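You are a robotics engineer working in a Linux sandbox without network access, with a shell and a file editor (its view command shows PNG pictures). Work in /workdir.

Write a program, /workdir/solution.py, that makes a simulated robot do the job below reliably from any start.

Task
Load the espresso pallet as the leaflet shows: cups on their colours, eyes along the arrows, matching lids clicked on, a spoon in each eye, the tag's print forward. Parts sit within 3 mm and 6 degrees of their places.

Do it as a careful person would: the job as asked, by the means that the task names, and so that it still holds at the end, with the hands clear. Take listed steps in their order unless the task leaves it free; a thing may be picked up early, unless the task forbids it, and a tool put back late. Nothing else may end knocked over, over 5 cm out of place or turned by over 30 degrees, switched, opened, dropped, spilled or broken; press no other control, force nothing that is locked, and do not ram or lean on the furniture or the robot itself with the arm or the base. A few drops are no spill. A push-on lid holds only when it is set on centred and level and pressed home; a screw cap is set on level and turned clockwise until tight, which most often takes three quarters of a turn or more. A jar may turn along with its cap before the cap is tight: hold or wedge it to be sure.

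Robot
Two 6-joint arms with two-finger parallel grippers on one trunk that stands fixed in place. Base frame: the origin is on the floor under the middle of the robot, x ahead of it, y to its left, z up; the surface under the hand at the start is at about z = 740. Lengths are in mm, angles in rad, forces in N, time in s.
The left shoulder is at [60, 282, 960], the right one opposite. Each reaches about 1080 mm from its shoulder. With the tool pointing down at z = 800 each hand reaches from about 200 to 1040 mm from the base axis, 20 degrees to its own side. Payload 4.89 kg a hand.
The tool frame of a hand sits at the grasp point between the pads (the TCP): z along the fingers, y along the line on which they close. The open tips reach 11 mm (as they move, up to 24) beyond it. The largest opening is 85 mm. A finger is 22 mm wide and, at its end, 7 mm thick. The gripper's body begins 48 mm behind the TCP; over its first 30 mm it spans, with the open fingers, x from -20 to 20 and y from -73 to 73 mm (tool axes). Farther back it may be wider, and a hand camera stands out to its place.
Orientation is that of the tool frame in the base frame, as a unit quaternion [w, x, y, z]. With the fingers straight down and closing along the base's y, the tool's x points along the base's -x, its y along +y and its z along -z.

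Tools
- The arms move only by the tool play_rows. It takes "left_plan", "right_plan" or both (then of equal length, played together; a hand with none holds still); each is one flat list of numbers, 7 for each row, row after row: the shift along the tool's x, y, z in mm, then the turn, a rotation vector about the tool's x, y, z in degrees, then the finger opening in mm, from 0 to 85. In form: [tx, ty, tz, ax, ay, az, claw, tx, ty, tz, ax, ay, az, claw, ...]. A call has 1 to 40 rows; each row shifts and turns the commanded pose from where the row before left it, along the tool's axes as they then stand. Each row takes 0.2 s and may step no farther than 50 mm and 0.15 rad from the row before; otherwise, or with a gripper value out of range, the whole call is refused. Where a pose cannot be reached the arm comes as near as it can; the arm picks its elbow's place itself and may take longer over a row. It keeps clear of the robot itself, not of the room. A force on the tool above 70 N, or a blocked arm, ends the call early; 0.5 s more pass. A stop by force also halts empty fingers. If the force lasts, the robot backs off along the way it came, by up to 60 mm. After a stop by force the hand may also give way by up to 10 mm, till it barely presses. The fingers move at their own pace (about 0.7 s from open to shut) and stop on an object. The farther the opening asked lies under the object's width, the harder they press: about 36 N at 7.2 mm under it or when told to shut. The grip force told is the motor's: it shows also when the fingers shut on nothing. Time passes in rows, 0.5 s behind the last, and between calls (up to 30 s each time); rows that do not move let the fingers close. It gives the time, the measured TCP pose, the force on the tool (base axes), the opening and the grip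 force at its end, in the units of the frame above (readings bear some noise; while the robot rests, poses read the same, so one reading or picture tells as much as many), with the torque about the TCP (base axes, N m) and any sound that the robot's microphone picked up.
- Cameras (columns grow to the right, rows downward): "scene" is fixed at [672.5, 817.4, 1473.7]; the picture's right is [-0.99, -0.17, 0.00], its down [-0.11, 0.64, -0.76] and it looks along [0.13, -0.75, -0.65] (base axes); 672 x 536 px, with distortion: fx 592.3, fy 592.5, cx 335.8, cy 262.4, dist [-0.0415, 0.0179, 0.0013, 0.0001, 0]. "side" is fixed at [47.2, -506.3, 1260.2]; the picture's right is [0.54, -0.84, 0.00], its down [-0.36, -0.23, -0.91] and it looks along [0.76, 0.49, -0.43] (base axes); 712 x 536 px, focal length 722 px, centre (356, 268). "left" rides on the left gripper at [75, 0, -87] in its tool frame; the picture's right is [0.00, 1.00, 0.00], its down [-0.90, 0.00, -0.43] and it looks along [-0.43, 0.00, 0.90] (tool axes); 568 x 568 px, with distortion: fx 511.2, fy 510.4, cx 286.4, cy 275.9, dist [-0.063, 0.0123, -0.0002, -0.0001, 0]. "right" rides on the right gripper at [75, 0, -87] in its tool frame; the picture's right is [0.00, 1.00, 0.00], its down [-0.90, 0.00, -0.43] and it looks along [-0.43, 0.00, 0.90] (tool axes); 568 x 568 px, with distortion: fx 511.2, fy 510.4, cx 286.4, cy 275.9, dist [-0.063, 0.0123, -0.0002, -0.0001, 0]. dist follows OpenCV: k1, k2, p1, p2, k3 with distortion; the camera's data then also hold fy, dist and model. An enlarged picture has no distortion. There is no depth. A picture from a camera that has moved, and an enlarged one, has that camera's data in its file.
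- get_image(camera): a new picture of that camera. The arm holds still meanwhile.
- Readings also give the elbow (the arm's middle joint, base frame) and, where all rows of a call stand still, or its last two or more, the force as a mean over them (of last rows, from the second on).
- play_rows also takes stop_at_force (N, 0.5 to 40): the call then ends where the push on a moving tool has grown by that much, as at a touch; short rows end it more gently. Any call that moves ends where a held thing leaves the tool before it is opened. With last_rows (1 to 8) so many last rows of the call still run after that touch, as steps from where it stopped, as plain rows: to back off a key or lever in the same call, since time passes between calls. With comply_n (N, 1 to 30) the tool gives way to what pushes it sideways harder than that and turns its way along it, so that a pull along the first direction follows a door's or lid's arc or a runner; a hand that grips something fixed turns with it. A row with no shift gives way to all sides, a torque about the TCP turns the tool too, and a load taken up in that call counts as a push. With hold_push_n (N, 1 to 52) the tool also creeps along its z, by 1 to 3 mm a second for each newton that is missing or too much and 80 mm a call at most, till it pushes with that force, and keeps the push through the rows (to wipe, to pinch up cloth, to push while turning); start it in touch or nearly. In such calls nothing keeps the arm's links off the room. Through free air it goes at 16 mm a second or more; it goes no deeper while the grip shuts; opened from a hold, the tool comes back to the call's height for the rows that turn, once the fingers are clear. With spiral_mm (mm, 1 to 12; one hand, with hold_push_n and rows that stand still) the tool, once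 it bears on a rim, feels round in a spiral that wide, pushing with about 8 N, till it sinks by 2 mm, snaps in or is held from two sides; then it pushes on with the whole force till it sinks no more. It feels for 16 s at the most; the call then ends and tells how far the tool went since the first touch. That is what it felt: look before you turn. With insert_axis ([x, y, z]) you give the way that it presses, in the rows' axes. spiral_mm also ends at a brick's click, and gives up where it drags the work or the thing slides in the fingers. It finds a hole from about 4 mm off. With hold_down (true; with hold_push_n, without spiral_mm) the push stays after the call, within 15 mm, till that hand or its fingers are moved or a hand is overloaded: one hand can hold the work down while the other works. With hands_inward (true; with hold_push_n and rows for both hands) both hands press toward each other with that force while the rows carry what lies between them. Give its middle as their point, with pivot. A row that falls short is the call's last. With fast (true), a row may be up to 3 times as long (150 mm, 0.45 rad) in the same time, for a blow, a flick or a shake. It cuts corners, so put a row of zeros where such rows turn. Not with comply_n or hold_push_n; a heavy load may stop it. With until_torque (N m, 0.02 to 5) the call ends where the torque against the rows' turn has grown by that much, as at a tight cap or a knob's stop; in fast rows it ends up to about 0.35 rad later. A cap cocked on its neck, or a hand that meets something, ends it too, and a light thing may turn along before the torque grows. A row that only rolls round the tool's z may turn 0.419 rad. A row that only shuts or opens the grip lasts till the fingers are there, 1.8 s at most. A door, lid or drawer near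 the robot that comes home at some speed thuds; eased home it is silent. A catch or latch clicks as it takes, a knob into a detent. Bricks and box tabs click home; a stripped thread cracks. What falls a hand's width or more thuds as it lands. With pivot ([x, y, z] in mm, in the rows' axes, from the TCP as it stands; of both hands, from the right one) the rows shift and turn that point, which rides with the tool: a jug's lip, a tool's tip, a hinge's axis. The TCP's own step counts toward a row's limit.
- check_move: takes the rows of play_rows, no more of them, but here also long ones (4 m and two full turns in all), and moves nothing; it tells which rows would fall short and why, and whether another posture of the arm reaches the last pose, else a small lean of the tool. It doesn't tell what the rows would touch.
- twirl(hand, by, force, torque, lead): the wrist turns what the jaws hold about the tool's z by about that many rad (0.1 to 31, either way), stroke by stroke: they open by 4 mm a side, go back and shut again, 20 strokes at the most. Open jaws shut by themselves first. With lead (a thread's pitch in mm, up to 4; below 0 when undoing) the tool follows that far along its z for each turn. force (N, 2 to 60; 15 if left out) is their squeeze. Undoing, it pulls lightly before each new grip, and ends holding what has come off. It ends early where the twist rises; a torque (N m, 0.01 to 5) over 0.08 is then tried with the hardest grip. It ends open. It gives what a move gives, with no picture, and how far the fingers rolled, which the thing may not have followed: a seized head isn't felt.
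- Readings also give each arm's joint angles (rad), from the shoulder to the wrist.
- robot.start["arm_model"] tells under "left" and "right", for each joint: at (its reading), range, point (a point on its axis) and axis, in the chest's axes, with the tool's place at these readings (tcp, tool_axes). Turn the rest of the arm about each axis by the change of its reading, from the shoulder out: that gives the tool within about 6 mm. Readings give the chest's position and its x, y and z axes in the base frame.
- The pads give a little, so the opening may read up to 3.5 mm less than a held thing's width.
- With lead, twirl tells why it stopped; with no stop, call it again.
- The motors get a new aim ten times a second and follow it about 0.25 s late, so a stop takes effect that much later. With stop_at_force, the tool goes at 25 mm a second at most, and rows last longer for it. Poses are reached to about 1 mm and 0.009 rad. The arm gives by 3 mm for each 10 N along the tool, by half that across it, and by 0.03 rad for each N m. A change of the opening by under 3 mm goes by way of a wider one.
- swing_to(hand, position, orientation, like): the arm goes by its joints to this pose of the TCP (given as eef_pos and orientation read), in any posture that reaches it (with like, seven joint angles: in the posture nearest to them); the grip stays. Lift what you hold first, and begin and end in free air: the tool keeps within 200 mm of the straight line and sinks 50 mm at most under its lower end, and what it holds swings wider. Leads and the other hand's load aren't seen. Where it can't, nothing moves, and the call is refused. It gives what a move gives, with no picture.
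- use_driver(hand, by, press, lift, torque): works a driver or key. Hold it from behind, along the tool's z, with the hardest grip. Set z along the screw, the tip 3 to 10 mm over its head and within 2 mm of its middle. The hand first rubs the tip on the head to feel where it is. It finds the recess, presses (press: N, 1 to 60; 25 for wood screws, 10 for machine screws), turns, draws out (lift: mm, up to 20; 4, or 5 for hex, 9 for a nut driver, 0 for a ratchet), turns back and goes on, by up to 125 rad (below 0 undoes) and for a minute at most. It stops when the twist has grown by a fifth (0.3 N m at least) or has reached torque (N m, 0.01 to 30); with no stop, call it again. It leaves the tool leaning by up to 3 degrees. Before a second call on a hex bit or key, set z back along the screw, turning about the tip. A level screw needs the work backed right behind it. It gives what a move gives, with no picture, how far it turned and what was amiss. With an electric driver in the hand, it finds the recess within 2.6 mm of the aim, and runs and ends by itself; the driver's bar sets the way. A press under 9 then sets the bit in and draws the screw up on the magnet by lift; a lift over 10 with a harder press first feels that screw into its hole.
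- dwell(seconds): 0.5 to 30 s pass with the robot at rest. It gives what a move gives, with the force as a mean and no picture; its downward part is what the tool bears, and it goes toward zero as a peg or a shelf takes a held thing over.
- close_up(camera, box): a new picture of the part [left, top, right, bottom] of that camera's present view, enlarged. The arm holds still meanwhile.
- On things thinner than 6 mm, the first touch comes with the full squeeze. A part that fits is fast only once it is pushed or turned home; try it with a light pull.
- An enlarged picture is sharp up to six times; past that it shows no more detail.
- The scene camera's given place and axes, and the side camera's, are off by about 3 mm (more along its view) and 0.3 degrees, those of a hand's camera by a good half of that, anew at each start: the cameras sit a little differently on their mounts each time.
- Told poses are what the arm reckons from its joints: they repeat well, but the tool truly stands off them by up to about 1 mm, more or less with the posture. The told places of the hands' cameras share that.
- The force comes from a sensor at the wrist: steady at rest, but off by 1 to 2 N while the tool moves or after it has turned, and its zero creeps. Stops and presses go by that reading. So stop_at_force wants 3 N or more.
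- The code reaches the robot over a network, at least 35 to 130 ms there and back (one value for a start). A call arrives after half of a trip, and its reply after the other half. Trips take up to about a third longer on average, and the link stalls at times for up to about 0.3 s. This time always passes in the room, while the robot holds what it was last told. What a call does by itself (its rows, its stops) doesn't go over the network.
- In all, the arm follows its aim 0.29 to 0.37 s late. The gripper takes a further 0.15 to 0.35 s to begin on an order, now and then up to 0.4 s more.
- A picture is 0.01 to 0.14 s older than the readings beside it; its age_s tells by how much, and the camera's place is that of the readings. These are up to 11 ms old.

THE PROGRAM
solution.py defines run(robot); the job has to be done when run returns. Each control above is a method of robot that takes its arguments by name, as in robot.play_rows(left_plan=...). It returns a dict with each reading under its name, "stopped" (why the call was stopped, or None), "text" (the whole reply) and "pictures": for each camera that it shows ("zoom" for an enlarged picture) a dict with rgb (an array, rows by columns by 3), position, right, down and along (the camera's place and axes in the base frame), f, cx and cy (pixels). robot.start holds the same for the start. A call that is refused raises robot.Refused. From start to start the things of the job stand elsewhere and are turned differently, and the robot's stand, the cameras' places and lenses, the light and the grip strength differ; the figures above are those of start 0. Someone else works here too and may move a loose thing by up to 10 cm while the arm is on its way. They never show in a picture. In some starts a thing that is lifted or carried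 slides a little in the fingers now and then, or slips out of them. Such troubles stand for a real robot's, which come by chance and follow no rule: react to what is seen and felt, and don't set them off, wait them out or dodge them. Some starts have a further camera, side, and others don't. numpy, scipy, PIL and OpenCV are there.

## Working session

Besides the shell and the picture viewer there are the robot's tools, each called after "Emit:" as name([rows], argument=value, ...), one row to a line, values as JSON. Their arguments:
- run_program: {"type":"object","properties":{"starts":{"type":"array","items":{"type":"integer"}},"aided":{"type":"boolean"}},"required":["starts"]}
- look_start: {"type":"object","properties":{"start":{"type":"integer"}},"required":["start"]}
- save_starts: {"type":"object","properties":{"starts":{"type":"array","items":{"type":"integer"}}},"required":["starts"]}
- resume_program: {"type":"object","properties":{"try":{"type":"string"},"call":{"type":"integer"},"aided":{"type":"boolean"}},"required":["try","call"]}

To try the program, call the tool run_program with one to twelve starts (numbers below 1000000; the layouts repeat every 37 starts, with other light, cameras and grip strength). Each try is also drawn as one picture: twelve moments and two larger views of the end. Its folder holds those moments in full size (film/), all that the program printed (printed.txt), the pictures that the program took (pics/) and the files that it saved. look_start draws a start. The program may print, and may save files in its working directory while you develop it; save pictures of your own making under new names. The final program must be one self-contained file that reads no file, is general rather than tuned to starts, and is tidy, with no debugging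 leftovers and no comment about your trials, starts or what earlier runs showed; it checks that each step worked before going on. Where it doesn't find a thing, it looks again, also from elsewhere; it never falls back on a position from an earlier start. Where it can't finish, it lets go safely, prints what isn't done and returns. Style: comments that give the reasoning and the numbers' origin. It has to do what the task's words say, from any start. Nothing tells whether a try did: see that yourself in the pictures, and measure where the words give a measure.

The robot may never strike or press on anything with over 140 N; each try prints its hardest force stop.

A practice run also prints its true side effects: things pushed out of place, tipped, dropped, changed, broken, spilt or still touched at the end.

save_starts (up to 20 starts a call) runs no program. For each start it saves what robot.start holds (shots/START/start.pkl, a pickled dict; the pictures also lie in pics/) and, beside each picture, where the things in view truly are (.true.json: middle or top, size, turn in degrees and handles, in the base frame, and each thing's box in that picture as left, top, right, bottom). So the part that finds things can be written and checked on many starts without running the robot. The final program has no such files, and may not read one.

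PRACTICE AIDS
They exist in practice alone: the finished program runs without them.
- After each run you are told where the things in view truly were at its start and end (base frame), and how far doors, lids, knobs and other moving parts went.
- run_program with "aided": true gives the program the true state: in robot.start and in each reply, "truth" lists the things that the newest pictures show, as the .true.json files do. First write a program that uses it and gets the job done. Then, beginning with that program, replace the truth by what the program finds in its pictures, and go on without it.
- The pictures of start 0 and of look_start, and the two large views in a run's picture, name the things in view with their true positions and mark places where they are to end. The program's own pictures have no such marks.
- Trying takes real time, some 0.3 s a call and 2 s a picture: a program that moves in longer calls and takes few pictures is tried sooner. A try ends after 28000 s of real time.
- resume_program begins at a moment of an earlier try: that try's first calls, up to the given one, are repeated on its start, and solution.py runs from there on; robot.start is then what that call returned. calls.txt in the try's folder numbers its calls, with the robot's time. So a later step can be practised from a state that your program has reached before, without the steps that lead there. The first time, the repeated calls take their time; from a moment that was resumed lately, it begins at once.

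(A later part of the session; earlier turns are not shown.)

```bash
cd /workdir; ls; ls dev; cat dev/p1_geometry.py
```

```text
built.py
dev
pics
runs
shots
solution.py
start0
t_a.py
t_env.py
t_geo.py
t_hue.py
t_lib.py
t_list.py
t_list2.py
t_m1.py
t_mont.py
t_pk.py
v
base0.py
p1_geometry.py
p2_vision.py
"""Load the espresso pallet in the leaflet's order.

Back cups, their lids, front cups, their lids, four spoons, the tag.

Every part is found by fitting its outline to the hand cameras' pictures. A small planner then
picks the arm and the grip that suit both ends of the move; where none does (a toppled cup, a
part at the end of the reach) the part is set down on the way and taken again. After every move
the part is looked at, and whatever is not in its place is simply moved again.

Lengths are in mm and poses are 4 x 4 matrices. The sizes of parts, board and gripper were
measured by triangulation in enlarged pictures, those of the arms come from arm_model.
"""
import cv2
import numpy as np
from scipy.spatial.transform import Rotation

X, Y, Z = np.eye(3)


# ---------------------------------------------------------------- poses and solids

def turn(axis, degrees):
    """The pose that turns about an axis through the origin."""
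    return pose(rotation=Rotation.from_rotvec(np.radians(degrees) * unit(axis)).as_matrix())


def pose(position=(0, 0, 0), rotation=None):
    result = np.eye(4)
    result[:3, 3] = position
    if rotation is not None:
        result[:3, :3] = rotation
    return result


def shift(x, y, z):
    return pose((x, y, z))


def inv(frame):
    return np.linalg.inv(frame)


def apply(frame, points):
    return np.asarray(points, float) @ frame[:3, :3].T + frame[:3, 3]


def length(vectors):
    return np.linalg.norm(vectors, axis=-1)


def unit(vectors):
    vectors = np.asarray(vectors, float)
    return vectors / np.maximum(length(vectors), 1e-9)[..., None]


def angle(a, b):
    return np.degrees(np.arccos(np.clip(unit(a) @ unit(b), -1, 1)))


def rotation_vector(frame):
    return Rotation.from_matrix(frame[:3, :3]).as_rotvec()


def heading(frame):
    return np.degrees(np.arctan2(frame[1, 0], frame[0, 0]))


def tilt(frame):
    return angle(frame[:3, 2], Z)


def aligned(frame, direction, about=(0, 0, 0)):
    """The frame turned the shortest way, about its own point, till its z has this direction."""
    axis = np.cross(frame[:3, 2], direction)
    centre = pose(apply(frame, about))
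    axis = axis if length(axis) > 1e-9 else frame[:3, 0]
    return centre @ turn(axis, angle(frame[:3, 2], direction)) @ inv(centre) @ frame


def blend(a, b, share):
    step = Rotation.from_rotvec(share * rotation_vector(inv(a) @ b)).as_matrix()
    return pose(a[:3, 3] + share * (b[:3, 3] - a[:3, 3]), a[:3, :3] @ step)


def circle(radius, z, count=48):
    a = np.arange(count) * 2 * np.pi / count
    return np.stack([radius * np.cos(a), radius * np.sin(a), np.full(count, float(z))], 1)


def grid(xs, ys, zs):
    return np.stack(np.meshgrid(xs, ys, zs, indexing="ij"), -1).reshape(-1, 3).astype(float)


class Solid:
    """A box (x, y and z ranges) or, with radii, a cone about z; frame places it."""

    def __init__(self, x, y, z, radii=None, frame=None):
        self.low, self.high = np.array([x, y, z], float).T
        self.radii = radii
        self.frame = np.eye(4) if frame is None else frame
        self.back = inv(self.frame)
        self.centre = apply(self.frame, (self.low + self.high) / 2)
        self.reach = length(self.high - self.low) / 2

    def at(self, frame):
        return Solid(*zip(self.low, self.high), self.radii, frame @ self.frame)

    def radius(self, z):
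        share = (z - self.low[2]) / (self.high[2] - self.low[2])
        return self.radii[0] + share * (self.radii[1] - self.radii[0])

    def distance(self, points):
        """Signed distance of each point from the surface."""
        p = apply(self.back, points)
        out = np.maximum(self.low - p, p - self.high)
        if self.radii:
            wall = self.radius(np.clip(p[..., 2], self.low[2], self.high[2]))
            out = np.stack([np.hypot(p[..., 0], p[..., 1]) - wall, out[..., 2]], -1)
        return length(np.maximum(out, 0)) + np.minimum(out.max(-1), 0)

    def hides(self, points, eye, skin=0.35):
        """Which points lie behind it; the skin keeps a solid from hiding its own edges."""
        p = apply(self.back, points)
        way = apply(self.back, eye) - p
        way[np.abs(way) < 1e-9] = 1e-9
        a, b = (self.low + skin - p) / way, (self.high - skin - p) / way
        first = np.maximum(np.minimum(a, b).max(1), 0)
        last = np.minimum(np.maximum(a, b).min(1), 1)
        hit = first < last
        if self.radii:
            nearest = -(p[:, :2] * way[:, :2]).sum(1) / (way[:, :2] ** 2).sum(1)
            times = np.stack([first, last, np.minimum(np.maximum(nearest, first), last)])
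            q = p + times[..., None] * way
            hit &= (np.hypot(q[..., 0], q[..., 1]) < self.radius(q[..., 2]) - skin).any(0)
        return hit

    def corners(self):
        if self.radii:
            points = np.vstack([circle(self.radii[0], self.low[2], 24),
                                circle(self.radii[1], self.high[2], 24)])
        else:
            points = grid(*zip(self.low, self.high))
        return apply(self.frame, points)


def cone(z, radii, frame=None):
    r = max(radii)
    return Solid((-r, r), (-r, r), z, radii, frame)


def slab(half_x, half_y, z, frame=None):
    return Solid((-half_x, half_x), (-half_y, half_y), z, None, frame)


# ---------------------------------------------------------------- the parts and the bench

# Cup: origin in the middle of its foot, x toward the eye.
CUP_HEIGHT, CUP_FOOT, CUP_RIM, CUP_WALL = 62.0, 18.6, 26.4, 1.25
BAND = (42.6, 49.2)
EYE_SLOT, EYE_TOP = 38.1, 50.0
CUP_BODY = cone((0, CUP_HEIGHT), (CUP_FOOT, CUP_RIM))
EYE = Solid((32.3, 43.9), (-8.5, 8.5), (42, EYE_TOP))
EYE_NECK = Solid((24, 32.3), (-5.9, 5.9), (42, EYE_TOP))
# Lid: origin in the middle of its lower edge, which sits 54 mm up the cup once it is home.
LID_RADIUS, LID_SKIRT, LID_DOT, LID_SEAT = 30.3, 10.5, 13.2, 54.0
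LID_BODY = cone((0, LID_SKIRT), (LID_RADIUS, LID_RADIUS))
LID_CROWN = cone((LID_SKIRT, 14), (26.1, 26.1))
# Spoon: origin at the handle's end, flat along x. It hangs by its bowl, 44 mm up the handle.
SPOON_HANDLE, SPOON_BOWL = slab(3, 1, (0, 44)), slab(9.5, 2.6, (44, 70))
SPOON_HANG = 44.0
# Tag: origin in the middle of its lower edge, the print toward -x.
TAG = slab(1.5, 25, (0, 36))
SHAPES = {"cup": [CUP_BODY, EYE, EYE_NECK], "lid": [LID_BODY, LID_CROWN],
          "spoon": [SPOON_HANDLE, SPOON_BOWL], "tag": [TAG]}
MIDDLES = {"cup": (0, 0, 31), "lid": (0, 0, 7), "spoon": (0, 0, 35), "tag": (0, 0, 18)}

# Pallet: origin in the middle of the plate's top, x toward the back. Arrows point outward.
RINGS = {"blue": (55, 45), "orange": (55, -45), "red": (-35, 45), "yellow": (-35, -45)}
RING_RADIUS, RING_BORE, RING_HEIGHT = 26.3, 23.7, 14.4
SLOT_PLACE = shift(-95, 0, 0)
SLOT = slab(6.5, 30.1, (0, 9.4), SLOT_PLACE)
PLATE = slab(105, 100, (-20, 0))
PALLET = [PLATE, SLOT] + [cone((0, RING_HEIGHT), (RING_RADIUS, RING_RADIUS), shift(x, y, 0))
                          for x, y in RINGS.values()]
# The board with its holders and the table, in the pallet's frame: all are built together.
BOARD_TOP, TABLE_TOP = -20.0, -28.0
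BOARD = Solid((-155, 125), (-335, 335), (TABLE_TOP, BOARD_TOP))
TABLE = Solid((-230, 590), (-700, 700), (TABLE_TOP - 40, TABLE_TOP))
SPOON_PLACES = [shift(-100, y, BOARD_TOP + 4) for y in (-130, -180, -230, -280)]
SPOON_HOLDERS = [slab(8.6, 5.8, (-4, SPOON_HANG), place) for place in SPOON_PLACES]
TAG_PLACE = shift(-115, 220, BOARD_TOP)
TAG_HOLDER = slab(6.5, 30, (0, 9.6), TAG_PLACE)
PLATE_HEIGHT = 740 - TABLE_TOP
# Leaflet: origin in the middle of its lower edge; it leans back, 420 wide and 297 long.
LEAFLET_LEAN = turn(Y, 27)
LEAFLET_SHEET = Solid((0, 4), (-210, 210), (0, 297), None, LEAFLET_LEAN)
LEAFLET = [LEAFLET_SHEET, Solid((0, 120), (-210, 210), (0, 297), None, LEAFLET_LEAN)]

# Hues in degrees; they move by about 4 degrees with the light.
HUES = {"red": 3, "orange": 22, "yellow": 46, "blue": 212, "green": 106}


def ring_place(colour):
    """Where this colour's cup belongs on the pallet, with its eye along the arrow."""
    x, y = RINGS[colour]
    return shift(x, y, 0) @ turn(Z, 90 * np.sign(y))


# ---------------------------------------------------------------- the hand

# The hand camera in the tool frame: columns are the picture's right, its down and its view.
CAMERA = shift(75, 0, -88) @ turn(Y, -25.46) @ turn(Z, 90)


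def tip_depth(opening):
    """How far the tips reach beyond the TCP: they ride on 57 mm links, 24 mm out when shut."""
    return np.sqrt(57.15 ** 2 - (opening / 2 - 5.4) ** 2) - 32.6


def finger_solids(opening):
    """Pad, finger and knuckle of both sides, in the tool frame."""
    tip, w = tip_depth(opening), opening / 2
    side = [Solid((-11, 11), (w, w + 7), (tip - 37.5, tip)),
            Solid((-9, 9), (w + 7, w + 14.5), (tip - 38, tip - 8.5)),
            Solid((-17, 17), (w, w + 33), (tip - 56, tip - 39))]
    return side + [solid.at(turn(Z, 180)) for solid in side]
```

```bash
cd /workdir; cat dev/p2_vision.py; cat t_lib.py; cat t_a.py
```

```text
# ---------------------------------------------------------------- pictures

def tint(rgb, colour):
    """How strongly pixels bear this colour: their saturation, faded out at other hues."""
    hsv = cv2.cvtColor(np.ascontiguousarray(rgb, np.float32), cv2.COLOR_RGB2HSV)
    off = np.abs((hsv[..., 0] - HUES[colour] + 180) % 360 - 180)
    # Red, orange and yellow lie only 20 degrees apart; blue and green have room.
    width = 30 if colour in ("blue", "green") else 13
    gate = np.clip((width - off) / (0.4 * width), 0, 1)
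    return hsv[..., 1] * gate * hsv[..., 2] / (hsv[..., 2] + 0.04)


class View:
    """A picture without distortion and its camera; mount corrects a hand camera's told place."""

    def __init__(self, picture, opening=None, mount=None):
        self.f, self.centre = picture["f"], np.array([picture["cx"], picture["cy"]])
        image = np.asarray(picture["rgb"], np.float32) / 255
        self.size = np.array(image.shape[1::-1])
        if "dist" in picture:
            lens = np.array([[self.f, 0, self.centre[0]],
                             [0, picture.get("fy", self.f), self.centre[1]], [0, 0, 1]])
            ideal = lens.copy()
            ideal[1, 1] = self.f
            maps = cv2.initUndistortRectifyMap(lens, np.array(picture["dist"], float), None,
                                               ideal, image.shape[1::-1], cv2.CV_32FC1)
            image = cv2.remap(image, *maps, cv2.INTER_CUBIC, borderMode=cv2.BORDER_REPLICATE)
        self.image = cv2.GaussianBlur(np.clip(image, 0, 1), (0, 0), 0.8)
        axes = np.stack([picture[name] for name in ("right", "down", "along")], 1)
        self.told = pose(picture["position"], Rotation.from_matrix(axes).as_matrix())
        self.camera = self.told if mount is None else self.told @ mount
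        self.eye = self.camera[:3, 3]
        self.tool = self.told @ inv(CAMERA)
        self.fingers = [] if opening is None else [
            solid.at(self.tool) for solid in finger_solids(opening)]
        self.tints = {}

    def local(self, points):
        return (np.asarray(points, float) - self.eye) @ self.camera[:3, :3]

    def project(self, points):
        p = self.local(points)
        return self.f * p[..., :2] / np.maximum(p[..., 2:], 1) + self.centre

    def on_level(self, pixels, z):
        """The points at this height that these pixels show."""
        xy = (np.asarray(pixels, float) - self.centre) / self.f
        ray = np.concatenate([xy, np.ones_like(xy[..., :1])], -1) @ self.camera[:3, :3].T
        return self.eye + ray * ((z - self.eye[2]) / np.minimum(ray[..., 2:], -1e-3))

    def scale(self, point):
        """Pixels to the millimetre at a point."""
        return self.f / max(self.local(point)[2], 1)

    def shows(self, points, others=(), border=3, skin=0.35):
        points = np.atleast_2d(points)
        pixels = self.project(points)
        seen = ((pixels > border) & (pixels < self.size - border)).all(1)
        for solid in self.fingers:
            seen &= ~solid.hides(points, self.eye, -0.8)
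        for solid in others:
            seen &= ~solid.hides(points, self.eye, skin)
        return seen

    def sample(self, pixels):
        pixels = np.ascontiguousarray(pixels, np.float32)
        return cv2.remap(self.image, pixels, None, cv2.INTER_LINEAR,
                         borderMode=cv2.BORDER_REPLICATE)

    def colours(self, points):
        return self.sample(self.project(points)[None])[0]

    def tint(self, colour):
        if colour not in self.tints:
            self.tints[colour] = tint(self.image, colour)
        return self.tints[colour]

    def cover(self, solids):
        """The mask of what these solids cover."""
        mask = np.zeros(self.image.shape[:2], np.uint8)
        for solid in solids:
            paint(mask, self.project(solid.corners()), 1)
        return mask


def paint(canvas, pixels, value):
    """Fill the hull of these pixels."""
    points = np.round(np.clip(pixels, -3000, 3000) * 16).astype(np.int32)
    cv2.fillConvexPoly(canvas, cv2.convexHull(points), value, shift=4)


# ---------------------------------------------------------------- outlines

# An outline is a list of (points, tangents, outward directions, contrast) in a part's frame.
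# The contrast says what lies on the inner side: a colour, "dark", "bright" or "any".

def line_edge(a, b, outward, contrast, spacing=2.5):
    a, b = np.array(a, float), np.array(b, float)
    count = max(2, int(length(b - a) / spacing))
    points = a + ((np.arange(count) + 0.7) / (count + 0.4))[:, None] * (b - a)
    return points, np.tile(unit(b - a), (count, 1)), np.tile(outward, (count, 1)), contrast


def polygon_edges(corners, contrast, spacing=2.5):
    corners = np.array(corners, float)
    return [line_edge(a, b, unit((a + b) / 2 - corners.mean(0)), contrast, spacing)
            for a, b in zip(corners, np.roll(corners, 1, 0))]


def circle_edge(radius, z, radial, axial, contrast, keep=slice(None), count=48, centre=(0, 0, 0)):
    out = circle(1, 0, count)
    return ((circle(radius, z, count) + centre)[keep], np.cross(Z, out)[keep],
            (radial * out + axial * Z)[keep], contrast)


def box_edges(box, eye, contrast, spacing=2.5, creases=True):
    """A box's edges against the background and, with creases, those between its faces."""
    eye, ends, edges = apply(box.back, eye), (box.low, box.high), []
    for along in range(3):
        i, j = (along + 1) % 3, (along + 2) % 3
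        for si, sj in ((0, 0), (0, 1), (1, 0), (1, 1)):
            a, outward = box.low.copy(), np.zeros(3)
            a[i], a[j], outward[i], outward[j] = ends[si][i], ends[sj][j], 2 * si - 1, 2 * sj - 1
            facing = ((eye - a) * outward > 0).sum()
            if facing == 1 or (facing == 2 and creases):
                b = a.copy()
                b[along] = box.high[along]
                edges.append(line_edge(*apply(box.frame, [a, b]), box.frame[:3, :3] @ outward,
                                       contrast if facing == 1 else "any", spacing))
    return edges


def wall_facing(body, eye, count=48):
    """Where round a cone its wall faces the eye."""
    slope = (body.radii[1] - body.radii[0]) / (body.high[2] - body.low[2])
    normals = circle(1, -slope, count)
    return ((eye - circle(body.radii[0], body.low[2], count)) * normals).sum(1) > 0


def cone_edges(body, eye, colour, spans):
    """A cone's contour: the arcs of both ends, and its two flanks over these heights."""
    wall = wall_facing(body, eye)
    low, high = body.low[2], body.high[2]
    edges = [circle_edge(body.radii[0], low, 1, -1, colour, wall != (eye[2] < low)),
             circle_edge(body.radii[1], high, 1, 1, colour, wall != (eye[2] > high))]
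    share = body.radius(eye[2]) / max(np.hypot(eye[0], eye[1]), 1e-6)
    if abs(share) < 1:
        for side in (-1, 1):
            a = np.arctan2(eye[1], eye[0]) + side * np.arccos(share)
            out = np.array([np.cos(a), np.sin(a), 0])
            edges += [line_edge(*(out * body.radius(z) + z * Z for z in span), out, colour, 3.5)
                      for span in spans]
    return edges


def cup_outline(colour):
    def outline(eye):
        wall = wall_facing(CUP_BODY, eye)
        edges = cone_edges(CUP_BODY, eye, colour, [(1, BAND[0] - 2), (BAND[1] + 2, 61)])
        for z, way in zip(BAND, (1, -1)):
            # The band stands 0.6 mm proud, so its upper corner shows only on the far side.
            proud = 0.6 if (eye[2] - z) * way > 0 else 0.0
            edges.append(circle_edge(CUP_BODY.radius(z) + proud, z, 0.13 * way, way, colour, wall))
        if eye[2] > CUP_HEIGHT + 10:
            edges.append(circle_edge(CUP_RIM - CUP_WALL, CUP_HEIGHT, -1, 0, colour))
        return edges
    return outline


def eye_outline(eye):
    edges = box_edges(EYE, eye, "any", 2) + box_edges(EYE_NECK, eye, "any", 2)
    # Drop the seam between neck and block, and the neck's root in the band.
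    edges = [tuple(a[(np.abs(p[:, 1]) > 5.8) | (p[:, 0] > 33)] for a in (p, t, o)) + (c,)
             for p, t, o, c in edges]
    if eye[2] > EYE_TOP + 10:
        mouth = [(EYE_SLOT + 2.8 * i, 4.55 * j, EYE_TOP)
                 for i, j in ((1, 1), (1, -1), (-1, -1), (-1, 1))]
        edges += polygon_edges(mouth, "any", 1.5)
    return edges


def dot_outline(colour):
    return lambda eye: [circle_edge(2.2, LID_DOT, -1, 0, colour, count=16)]


def lid_outline(colour):
    def outline(eye):
        edges = cone_edges(LID_BODY, eye, colour, [(1, LID_SKIRT - 1)])
        if eye[2] > LID_DOT:
            far = ~wall_facing(LID_CROWN, eye)
            edges += dot_outline(colour)(eye) + [circle_edge(26.1, 14, 1, 1, "any", far)]
        return edges
    return outline


def pallet_outline(eye):
    edges = box_edges(SLOT, eye, "green", 4, creases=False)
    for colour, (x, y) in RINGS.items():
        side = np.sign(y)
        edges += polygon_edges([(x - 13, y + 30 * side, 0), (x + 13, y + 30 * side, 0),
                                (x, y + 52 * side, 0)], colour, 4)
        ring = cone((0, RING_HEIGHT), (RING_RADIUS, RING_RADIUS))
        wall = wall_facing(ring, eye - (x, y, 0), 32)
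        edges += [circle_edge(RING_RADIUS, 0, 1, -1, "green", wall, 32, (x, y, 0)),
                  circle_edge(RING_RADIUS, RING_HEIGHT, 1, 1, "green", ~wall, 32, (x, y, 0))]
    return edges


def leaflet_outline(eye):
    corners = [(0, -210, 0), (0, 210, 0), (0, 210, 297), (0, -210, 297)]
    return polygon_edges(apply(LEAFLET_LEAN, corners), "bright", 15)


def dark_outline(boxes):
    return lambda eye: [edge for box in boxes for edge in box_edges(box, eye, "dark", 3, False)]


# ---------------------------------------------------------------- fitting outlines

def visible_edges(view, outline, frame, own, others):
    """The outline's points that the view shows, with tangents, outward ways and contrasts."""
    eye = apply(inv(frame), view.eye)
    edges = outline(eye)
    points, tangents, outward = (np.vstack([edge[k] for edge in edges]) for k in range(3))
    contrasts = np.concatenate([[edge[3]] * len(edge[0]) for edge in edges])
    seen = view.shows(apply(frame, points), others)
    for solid in own:
        seen &= ~solid.hides(points, eye)
    return points[seen], tangents[seen], outward[seen], contrasts[seen]


def match_edges(view, frame, edges, reach):
    """Search across each edge point, reach pixels either way: normals, offsets and strengths."""
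    points, tangents, outward, contrasts = edges
    pixels = view.project(apply(frame, points))
    along = unit(view.project(apply(frame, points + 0.2 * tangents)) - pixels)
    normals = along[:, ::-1] * (1, -1)
    out = view.project(apply(frame, points + 0.2 * outward)) - pixels
    normals *= np.where((normals * out).sum(1) < 0, -1, 1)[:, None]
    half = int(np.ceil(reach)) + 2
    line = pixels[:, None] + np.arange(-half, half + 1)[:, None] * normals[:, None]
    rgb = sum(view.sample(line + k * along[:, None]) for k in (-1.5, 0, 1.5)) / 3
    # Square roots even out light and shade.
    root = np.sqrt(rgb + 0.01)
    step = root[:, :-2] - root[:, 2:]
    strength = length(step)
    for contrast in set(contrasts) - {"any"}:
        k = contrasts == contrast
        if contrast in HUES:
            share = tint(rgb[k], contrast)
            drop = np.maximum(share[:, :-2] - share[:, 2:], 0)
            strength[k] = np.sqrt(strength[k] * drop) * 0.5
        else:
            strength[k] = np.maximum(step[k].sum(-1) * (0.58 if contrast == "bright" else -0.58), 0)
    offsets = np.arange(2 - half, half - 1)
    left, middle, right = strength[:, :-2], strength[:, 1:-1], strength[:, 2:]
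    peaks = np.minimum(middle, 0.15) * (middle >= left) * (middle >= right)
    best = np.argmax(peaks / (1 + 2 * (offsets / reach) ** 2), 1)
    rows = np.arange(len(best))
    a, b, c = left[rows, best], middle[rows, best], right[rows, best]
    fine = np.clip(0.5 * (a - c) / np.minimum(a - 2 * b + c, -1e-6), -0.5, 0.5)
    # Grain alone gives steps of about 0.015.
    return normals, offsets[best] + fine, np.clip((peaks[rows, best] - 0.018) / 0.025, 0, 1)


def fit(view, outline, start, doubt, reach, middle=(0, 0, 0), own=(), others=(), axes=None):
    """Move a pose till its outline lies on the picture's edges, first searching reach mm.

    doubt holds how far the pose may be off, in mm along and degrees about the axes (the base's,
    if none are given); zero locks a motion. Gives the pose, the share of the edge points that
    were found, and how many were in view.
    """
    axes = np.eye(3) if axes is None else axes[:3, :3]
    doubt = np.maximum(np.array(doubt, float), 1e-3) * np.repeat([1, np.pi / 180], 3)
    frame, total = start, np.zeros(6)
    first = np.clip(reach * view.scale(apply(start, middle)), 2.5, 60)
    for reach in np.concatenate([np.geomspace(first, 2.5, 7), [2.5, 2.5]]):
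        edges = visible_edges(view, outline, frame, own, others)
        if len(edges[0]) < 4:
            return start, 0.0, 0
        normals, offsets, strengths = match_edges(view, frame, edges, reach)
        centre, points = apply(frame, middle), apply(frame, edges[0])
        p = view.local(points)
        pull = np.column_stack([normals, -(normals * p[:, :2]).sum(1) / p[:, 2]])
        pull = (view.f / p[:, 2:] * pull) @ view.camera[:3, :3].T
        slopes = np.hstack([pull @ axes, np.cross(points - centre, pull) @ axes])
        step, spread = np.zeros(6), max(reach / 4, 0.8)
        for loose in (3, 1.5, 1, 1):
            weights = strengths / (1 + ((offsets - slopes @ step) / (loose * spread)) ** 2) ** 2
            weighted = slopes.T * weights / spread ** 2
            step = np.linalg.solve(weighted @ slopes + np.diag(doubt ** -2),
                                   weighted @ offsets - total / doubt ** 2)
        total += step
        spin = Rotation.from_rotvec(axes @ step[3:]).as_matrix()
        frame = pose(centre + axes @ step[:3], spin) @ pose(-centre) @ frame
    return frame, float(np.mean(strengths * (np.abs(offsets) < 1.8))), len(offsets)


def support(view, outline, frame, own=(), others=(), reach=2.5):
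    """Share and number of the outline's visible points that lie on edges just as it stands."""
    edges = visible_edges(view, outline, frame, own, others)
    if len(edges[0]) < 4:
        return 0.0, 0
    _, offsets, strengths = match_edges(view, frame, edges, reach)
    return float(np.mean(strengths * (np.abs(offsets) < 0.75 * reach))), len(offsets)

import glob,pickle,json,os,sys
src=''.join(open(f).read() for f in sorted(glob.glob('/workdir/dev/p[0-9]_*.py')))
open('/workdir/built.py','w').write(src)
from built import *
np.set_printoptions(precision=1,suppress=True,linewidth=160)
def loadd(run,name,mount=None):
    d=pickle.load(open(f'/workdir/runs/{run}/{name}.pkl','rb')); return View(list(d['pictures'].values())[0],d.get('w',85),mount),d
def draw(view,outline,frame,own=(),others=(),im=None,z=1):
    if im is None: im=cv2.resize((view.image**.8*255).astype(np.uint8),None,fx=z,fy=z,interpolation=cv2.INTER_CUBIC)
    e=visible_edges(view,outline,frame,own,others)
    if len(e[0]):
        n,o,s=match_edges(view,frame,e,2.5)
        for p,oo,ss in zip(view.project(apply(frame,e[0])),o,s):
            cv2.circle(im,tuple(((p+.5)*z*16-8).astype(int)),int(16*1.3),(0,255,0) if ss>.5 and abs(oo)<1.8 else (255,0,255),-1,cv2.LINE_AA,4)
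    return im
def sheet(ims,cols,size,out='/workdir/v/a.png'):
    ims=[cv2.resize(i,(size,size),interpolation=cv2.INTER_AREA) for i in ims]
    while len(ims)%cols: ims.append(ims[0]*0)
    cv2.imwrite(out,np.vstack([np.hstack(ims[i:i+cols]) for i in range(0,len(ims),cols)])[...,::-1])
RUNS=[os.path.basename(r) for r in sorted(glob.glob('/workdir/runs/007_*'))]
from t_lib import *
from scipy.optimize import least_squares
def pad_outline(opening,P):
    def outline(eye):
        tip,w=tip_depth(opening),opening/2; E=[]
        for s in (-1,1):
            E+=[line_edge((P[0],s*(w+1.2),tip-1.5),(P[0],s*(w+6.5),tip-1.5),(1,0,1),'dark',.5),
                line_edge((6,s*(w+P[1]),tip),(-6,s*(w+P[1]),tip),(0,-s,1),'dark',1.),
                line_edge((11,s*(w+P[2]),tip-4),(11,s*(w+P[2]),tip-13),(1,s,0),'dark',1.)]
        return E
    return outline
def groups(v,outline,T,own=(),reach=6):
    eye=apply(inv(T),v.eye); out=[]
    for g in outline(eye):
        e=visible_edges(v,lambda _:[g],T,own,())
        if len(e[0])<2: out.append(np.nan); continue
        n,o,s=match_edges(v,T,e,reach); k=s>.5
        out.append(np.median(o[k])/v.scale(apply(T,e[0][0])) if k.sum()>1 else np.nan)
    return np.array(out)
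if __name__=='__main__':
    np.set_printoptions(precision=2)
    P=[10,.7,7.3]
    V=[]
    for s in range(37):
        d=pickle.load(open(f'shots/{s}/start.pkl','rb'))
        for h in ['left','right']: V.append(View(d['pictures'][h]))
    O=[];G=[]
    for v in V:
        T,q,n=fit(v,pad_outline(85,P),v.tool,[3,3,3,.3,.3,.3],5,axes=v.tool)
        D=inv(v.tool)@T; O.append([*D[:3,3],*np.degrees(rotation_vector(D)),q]); G.append(groups(v,pad_outline(85,P),T))
    O=np.array(O); print(O.mean(0),O.std(0),O.min(0),O.max(0)); print(np.nanmedian(G,0),np.nanstd(G,0))
    print('left',O[::2].mean(0),'right',O[1::2].mean(0))
    for r in RUNS:
        v,d=loadd(r,'pallet'); v.fingers=[]
        T,q,n=fit(v,pad_outline(85,P),v.tool,[3,3,3,.3,.3,.3],5,axes=v.tool); D=inv(v.tool)@T
        T0=pose(d['B']+[15,0,768]); v,d=loadd(r,'pallet')
        Tp,q2,n=fit(v,pallet_outline,T0,[5,5,5,0,0,3],4,own=PALLET)
        e=v.tool[:3,:3].T@(Tp[:3,3]-T0[:3,3])
        print(r,D[:3,3],round(q,2),'pallet in tool axes',e,'diff',e-D[:3,3])
    print(groups(v,pallet_outline,Tp,PALLET))
    for nm in ['cup_a','cup_b','cup_c']:
        v,d=loadd('004_start0',nm); T0=shift(795.3,406.8,740)@turn(Z,-79)
        T,q,n=fit(v,cup_outline('blue'),T0,[3,3,.5,0,0,0],3,(0,0,31),SHAPES['cup'])
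        print(nm,T[:3,3],groups(v,cup_outline('blue'),T,SHAPES['cup'],10))
    for nm in ['lid_a','lid_b']:
        v,d=loadd('004_start0',nm); T0=shift(891,-281,748)
        T,q,n=fit(v,lid_outline('orange'),T0,[5,5,0,0,0,0],3,(0,0,7),SHAPES['lid'])
        print(nm,T[:3,3],groups(v,lid_outline('orange'),T,SHAPES['lid'],10))
```

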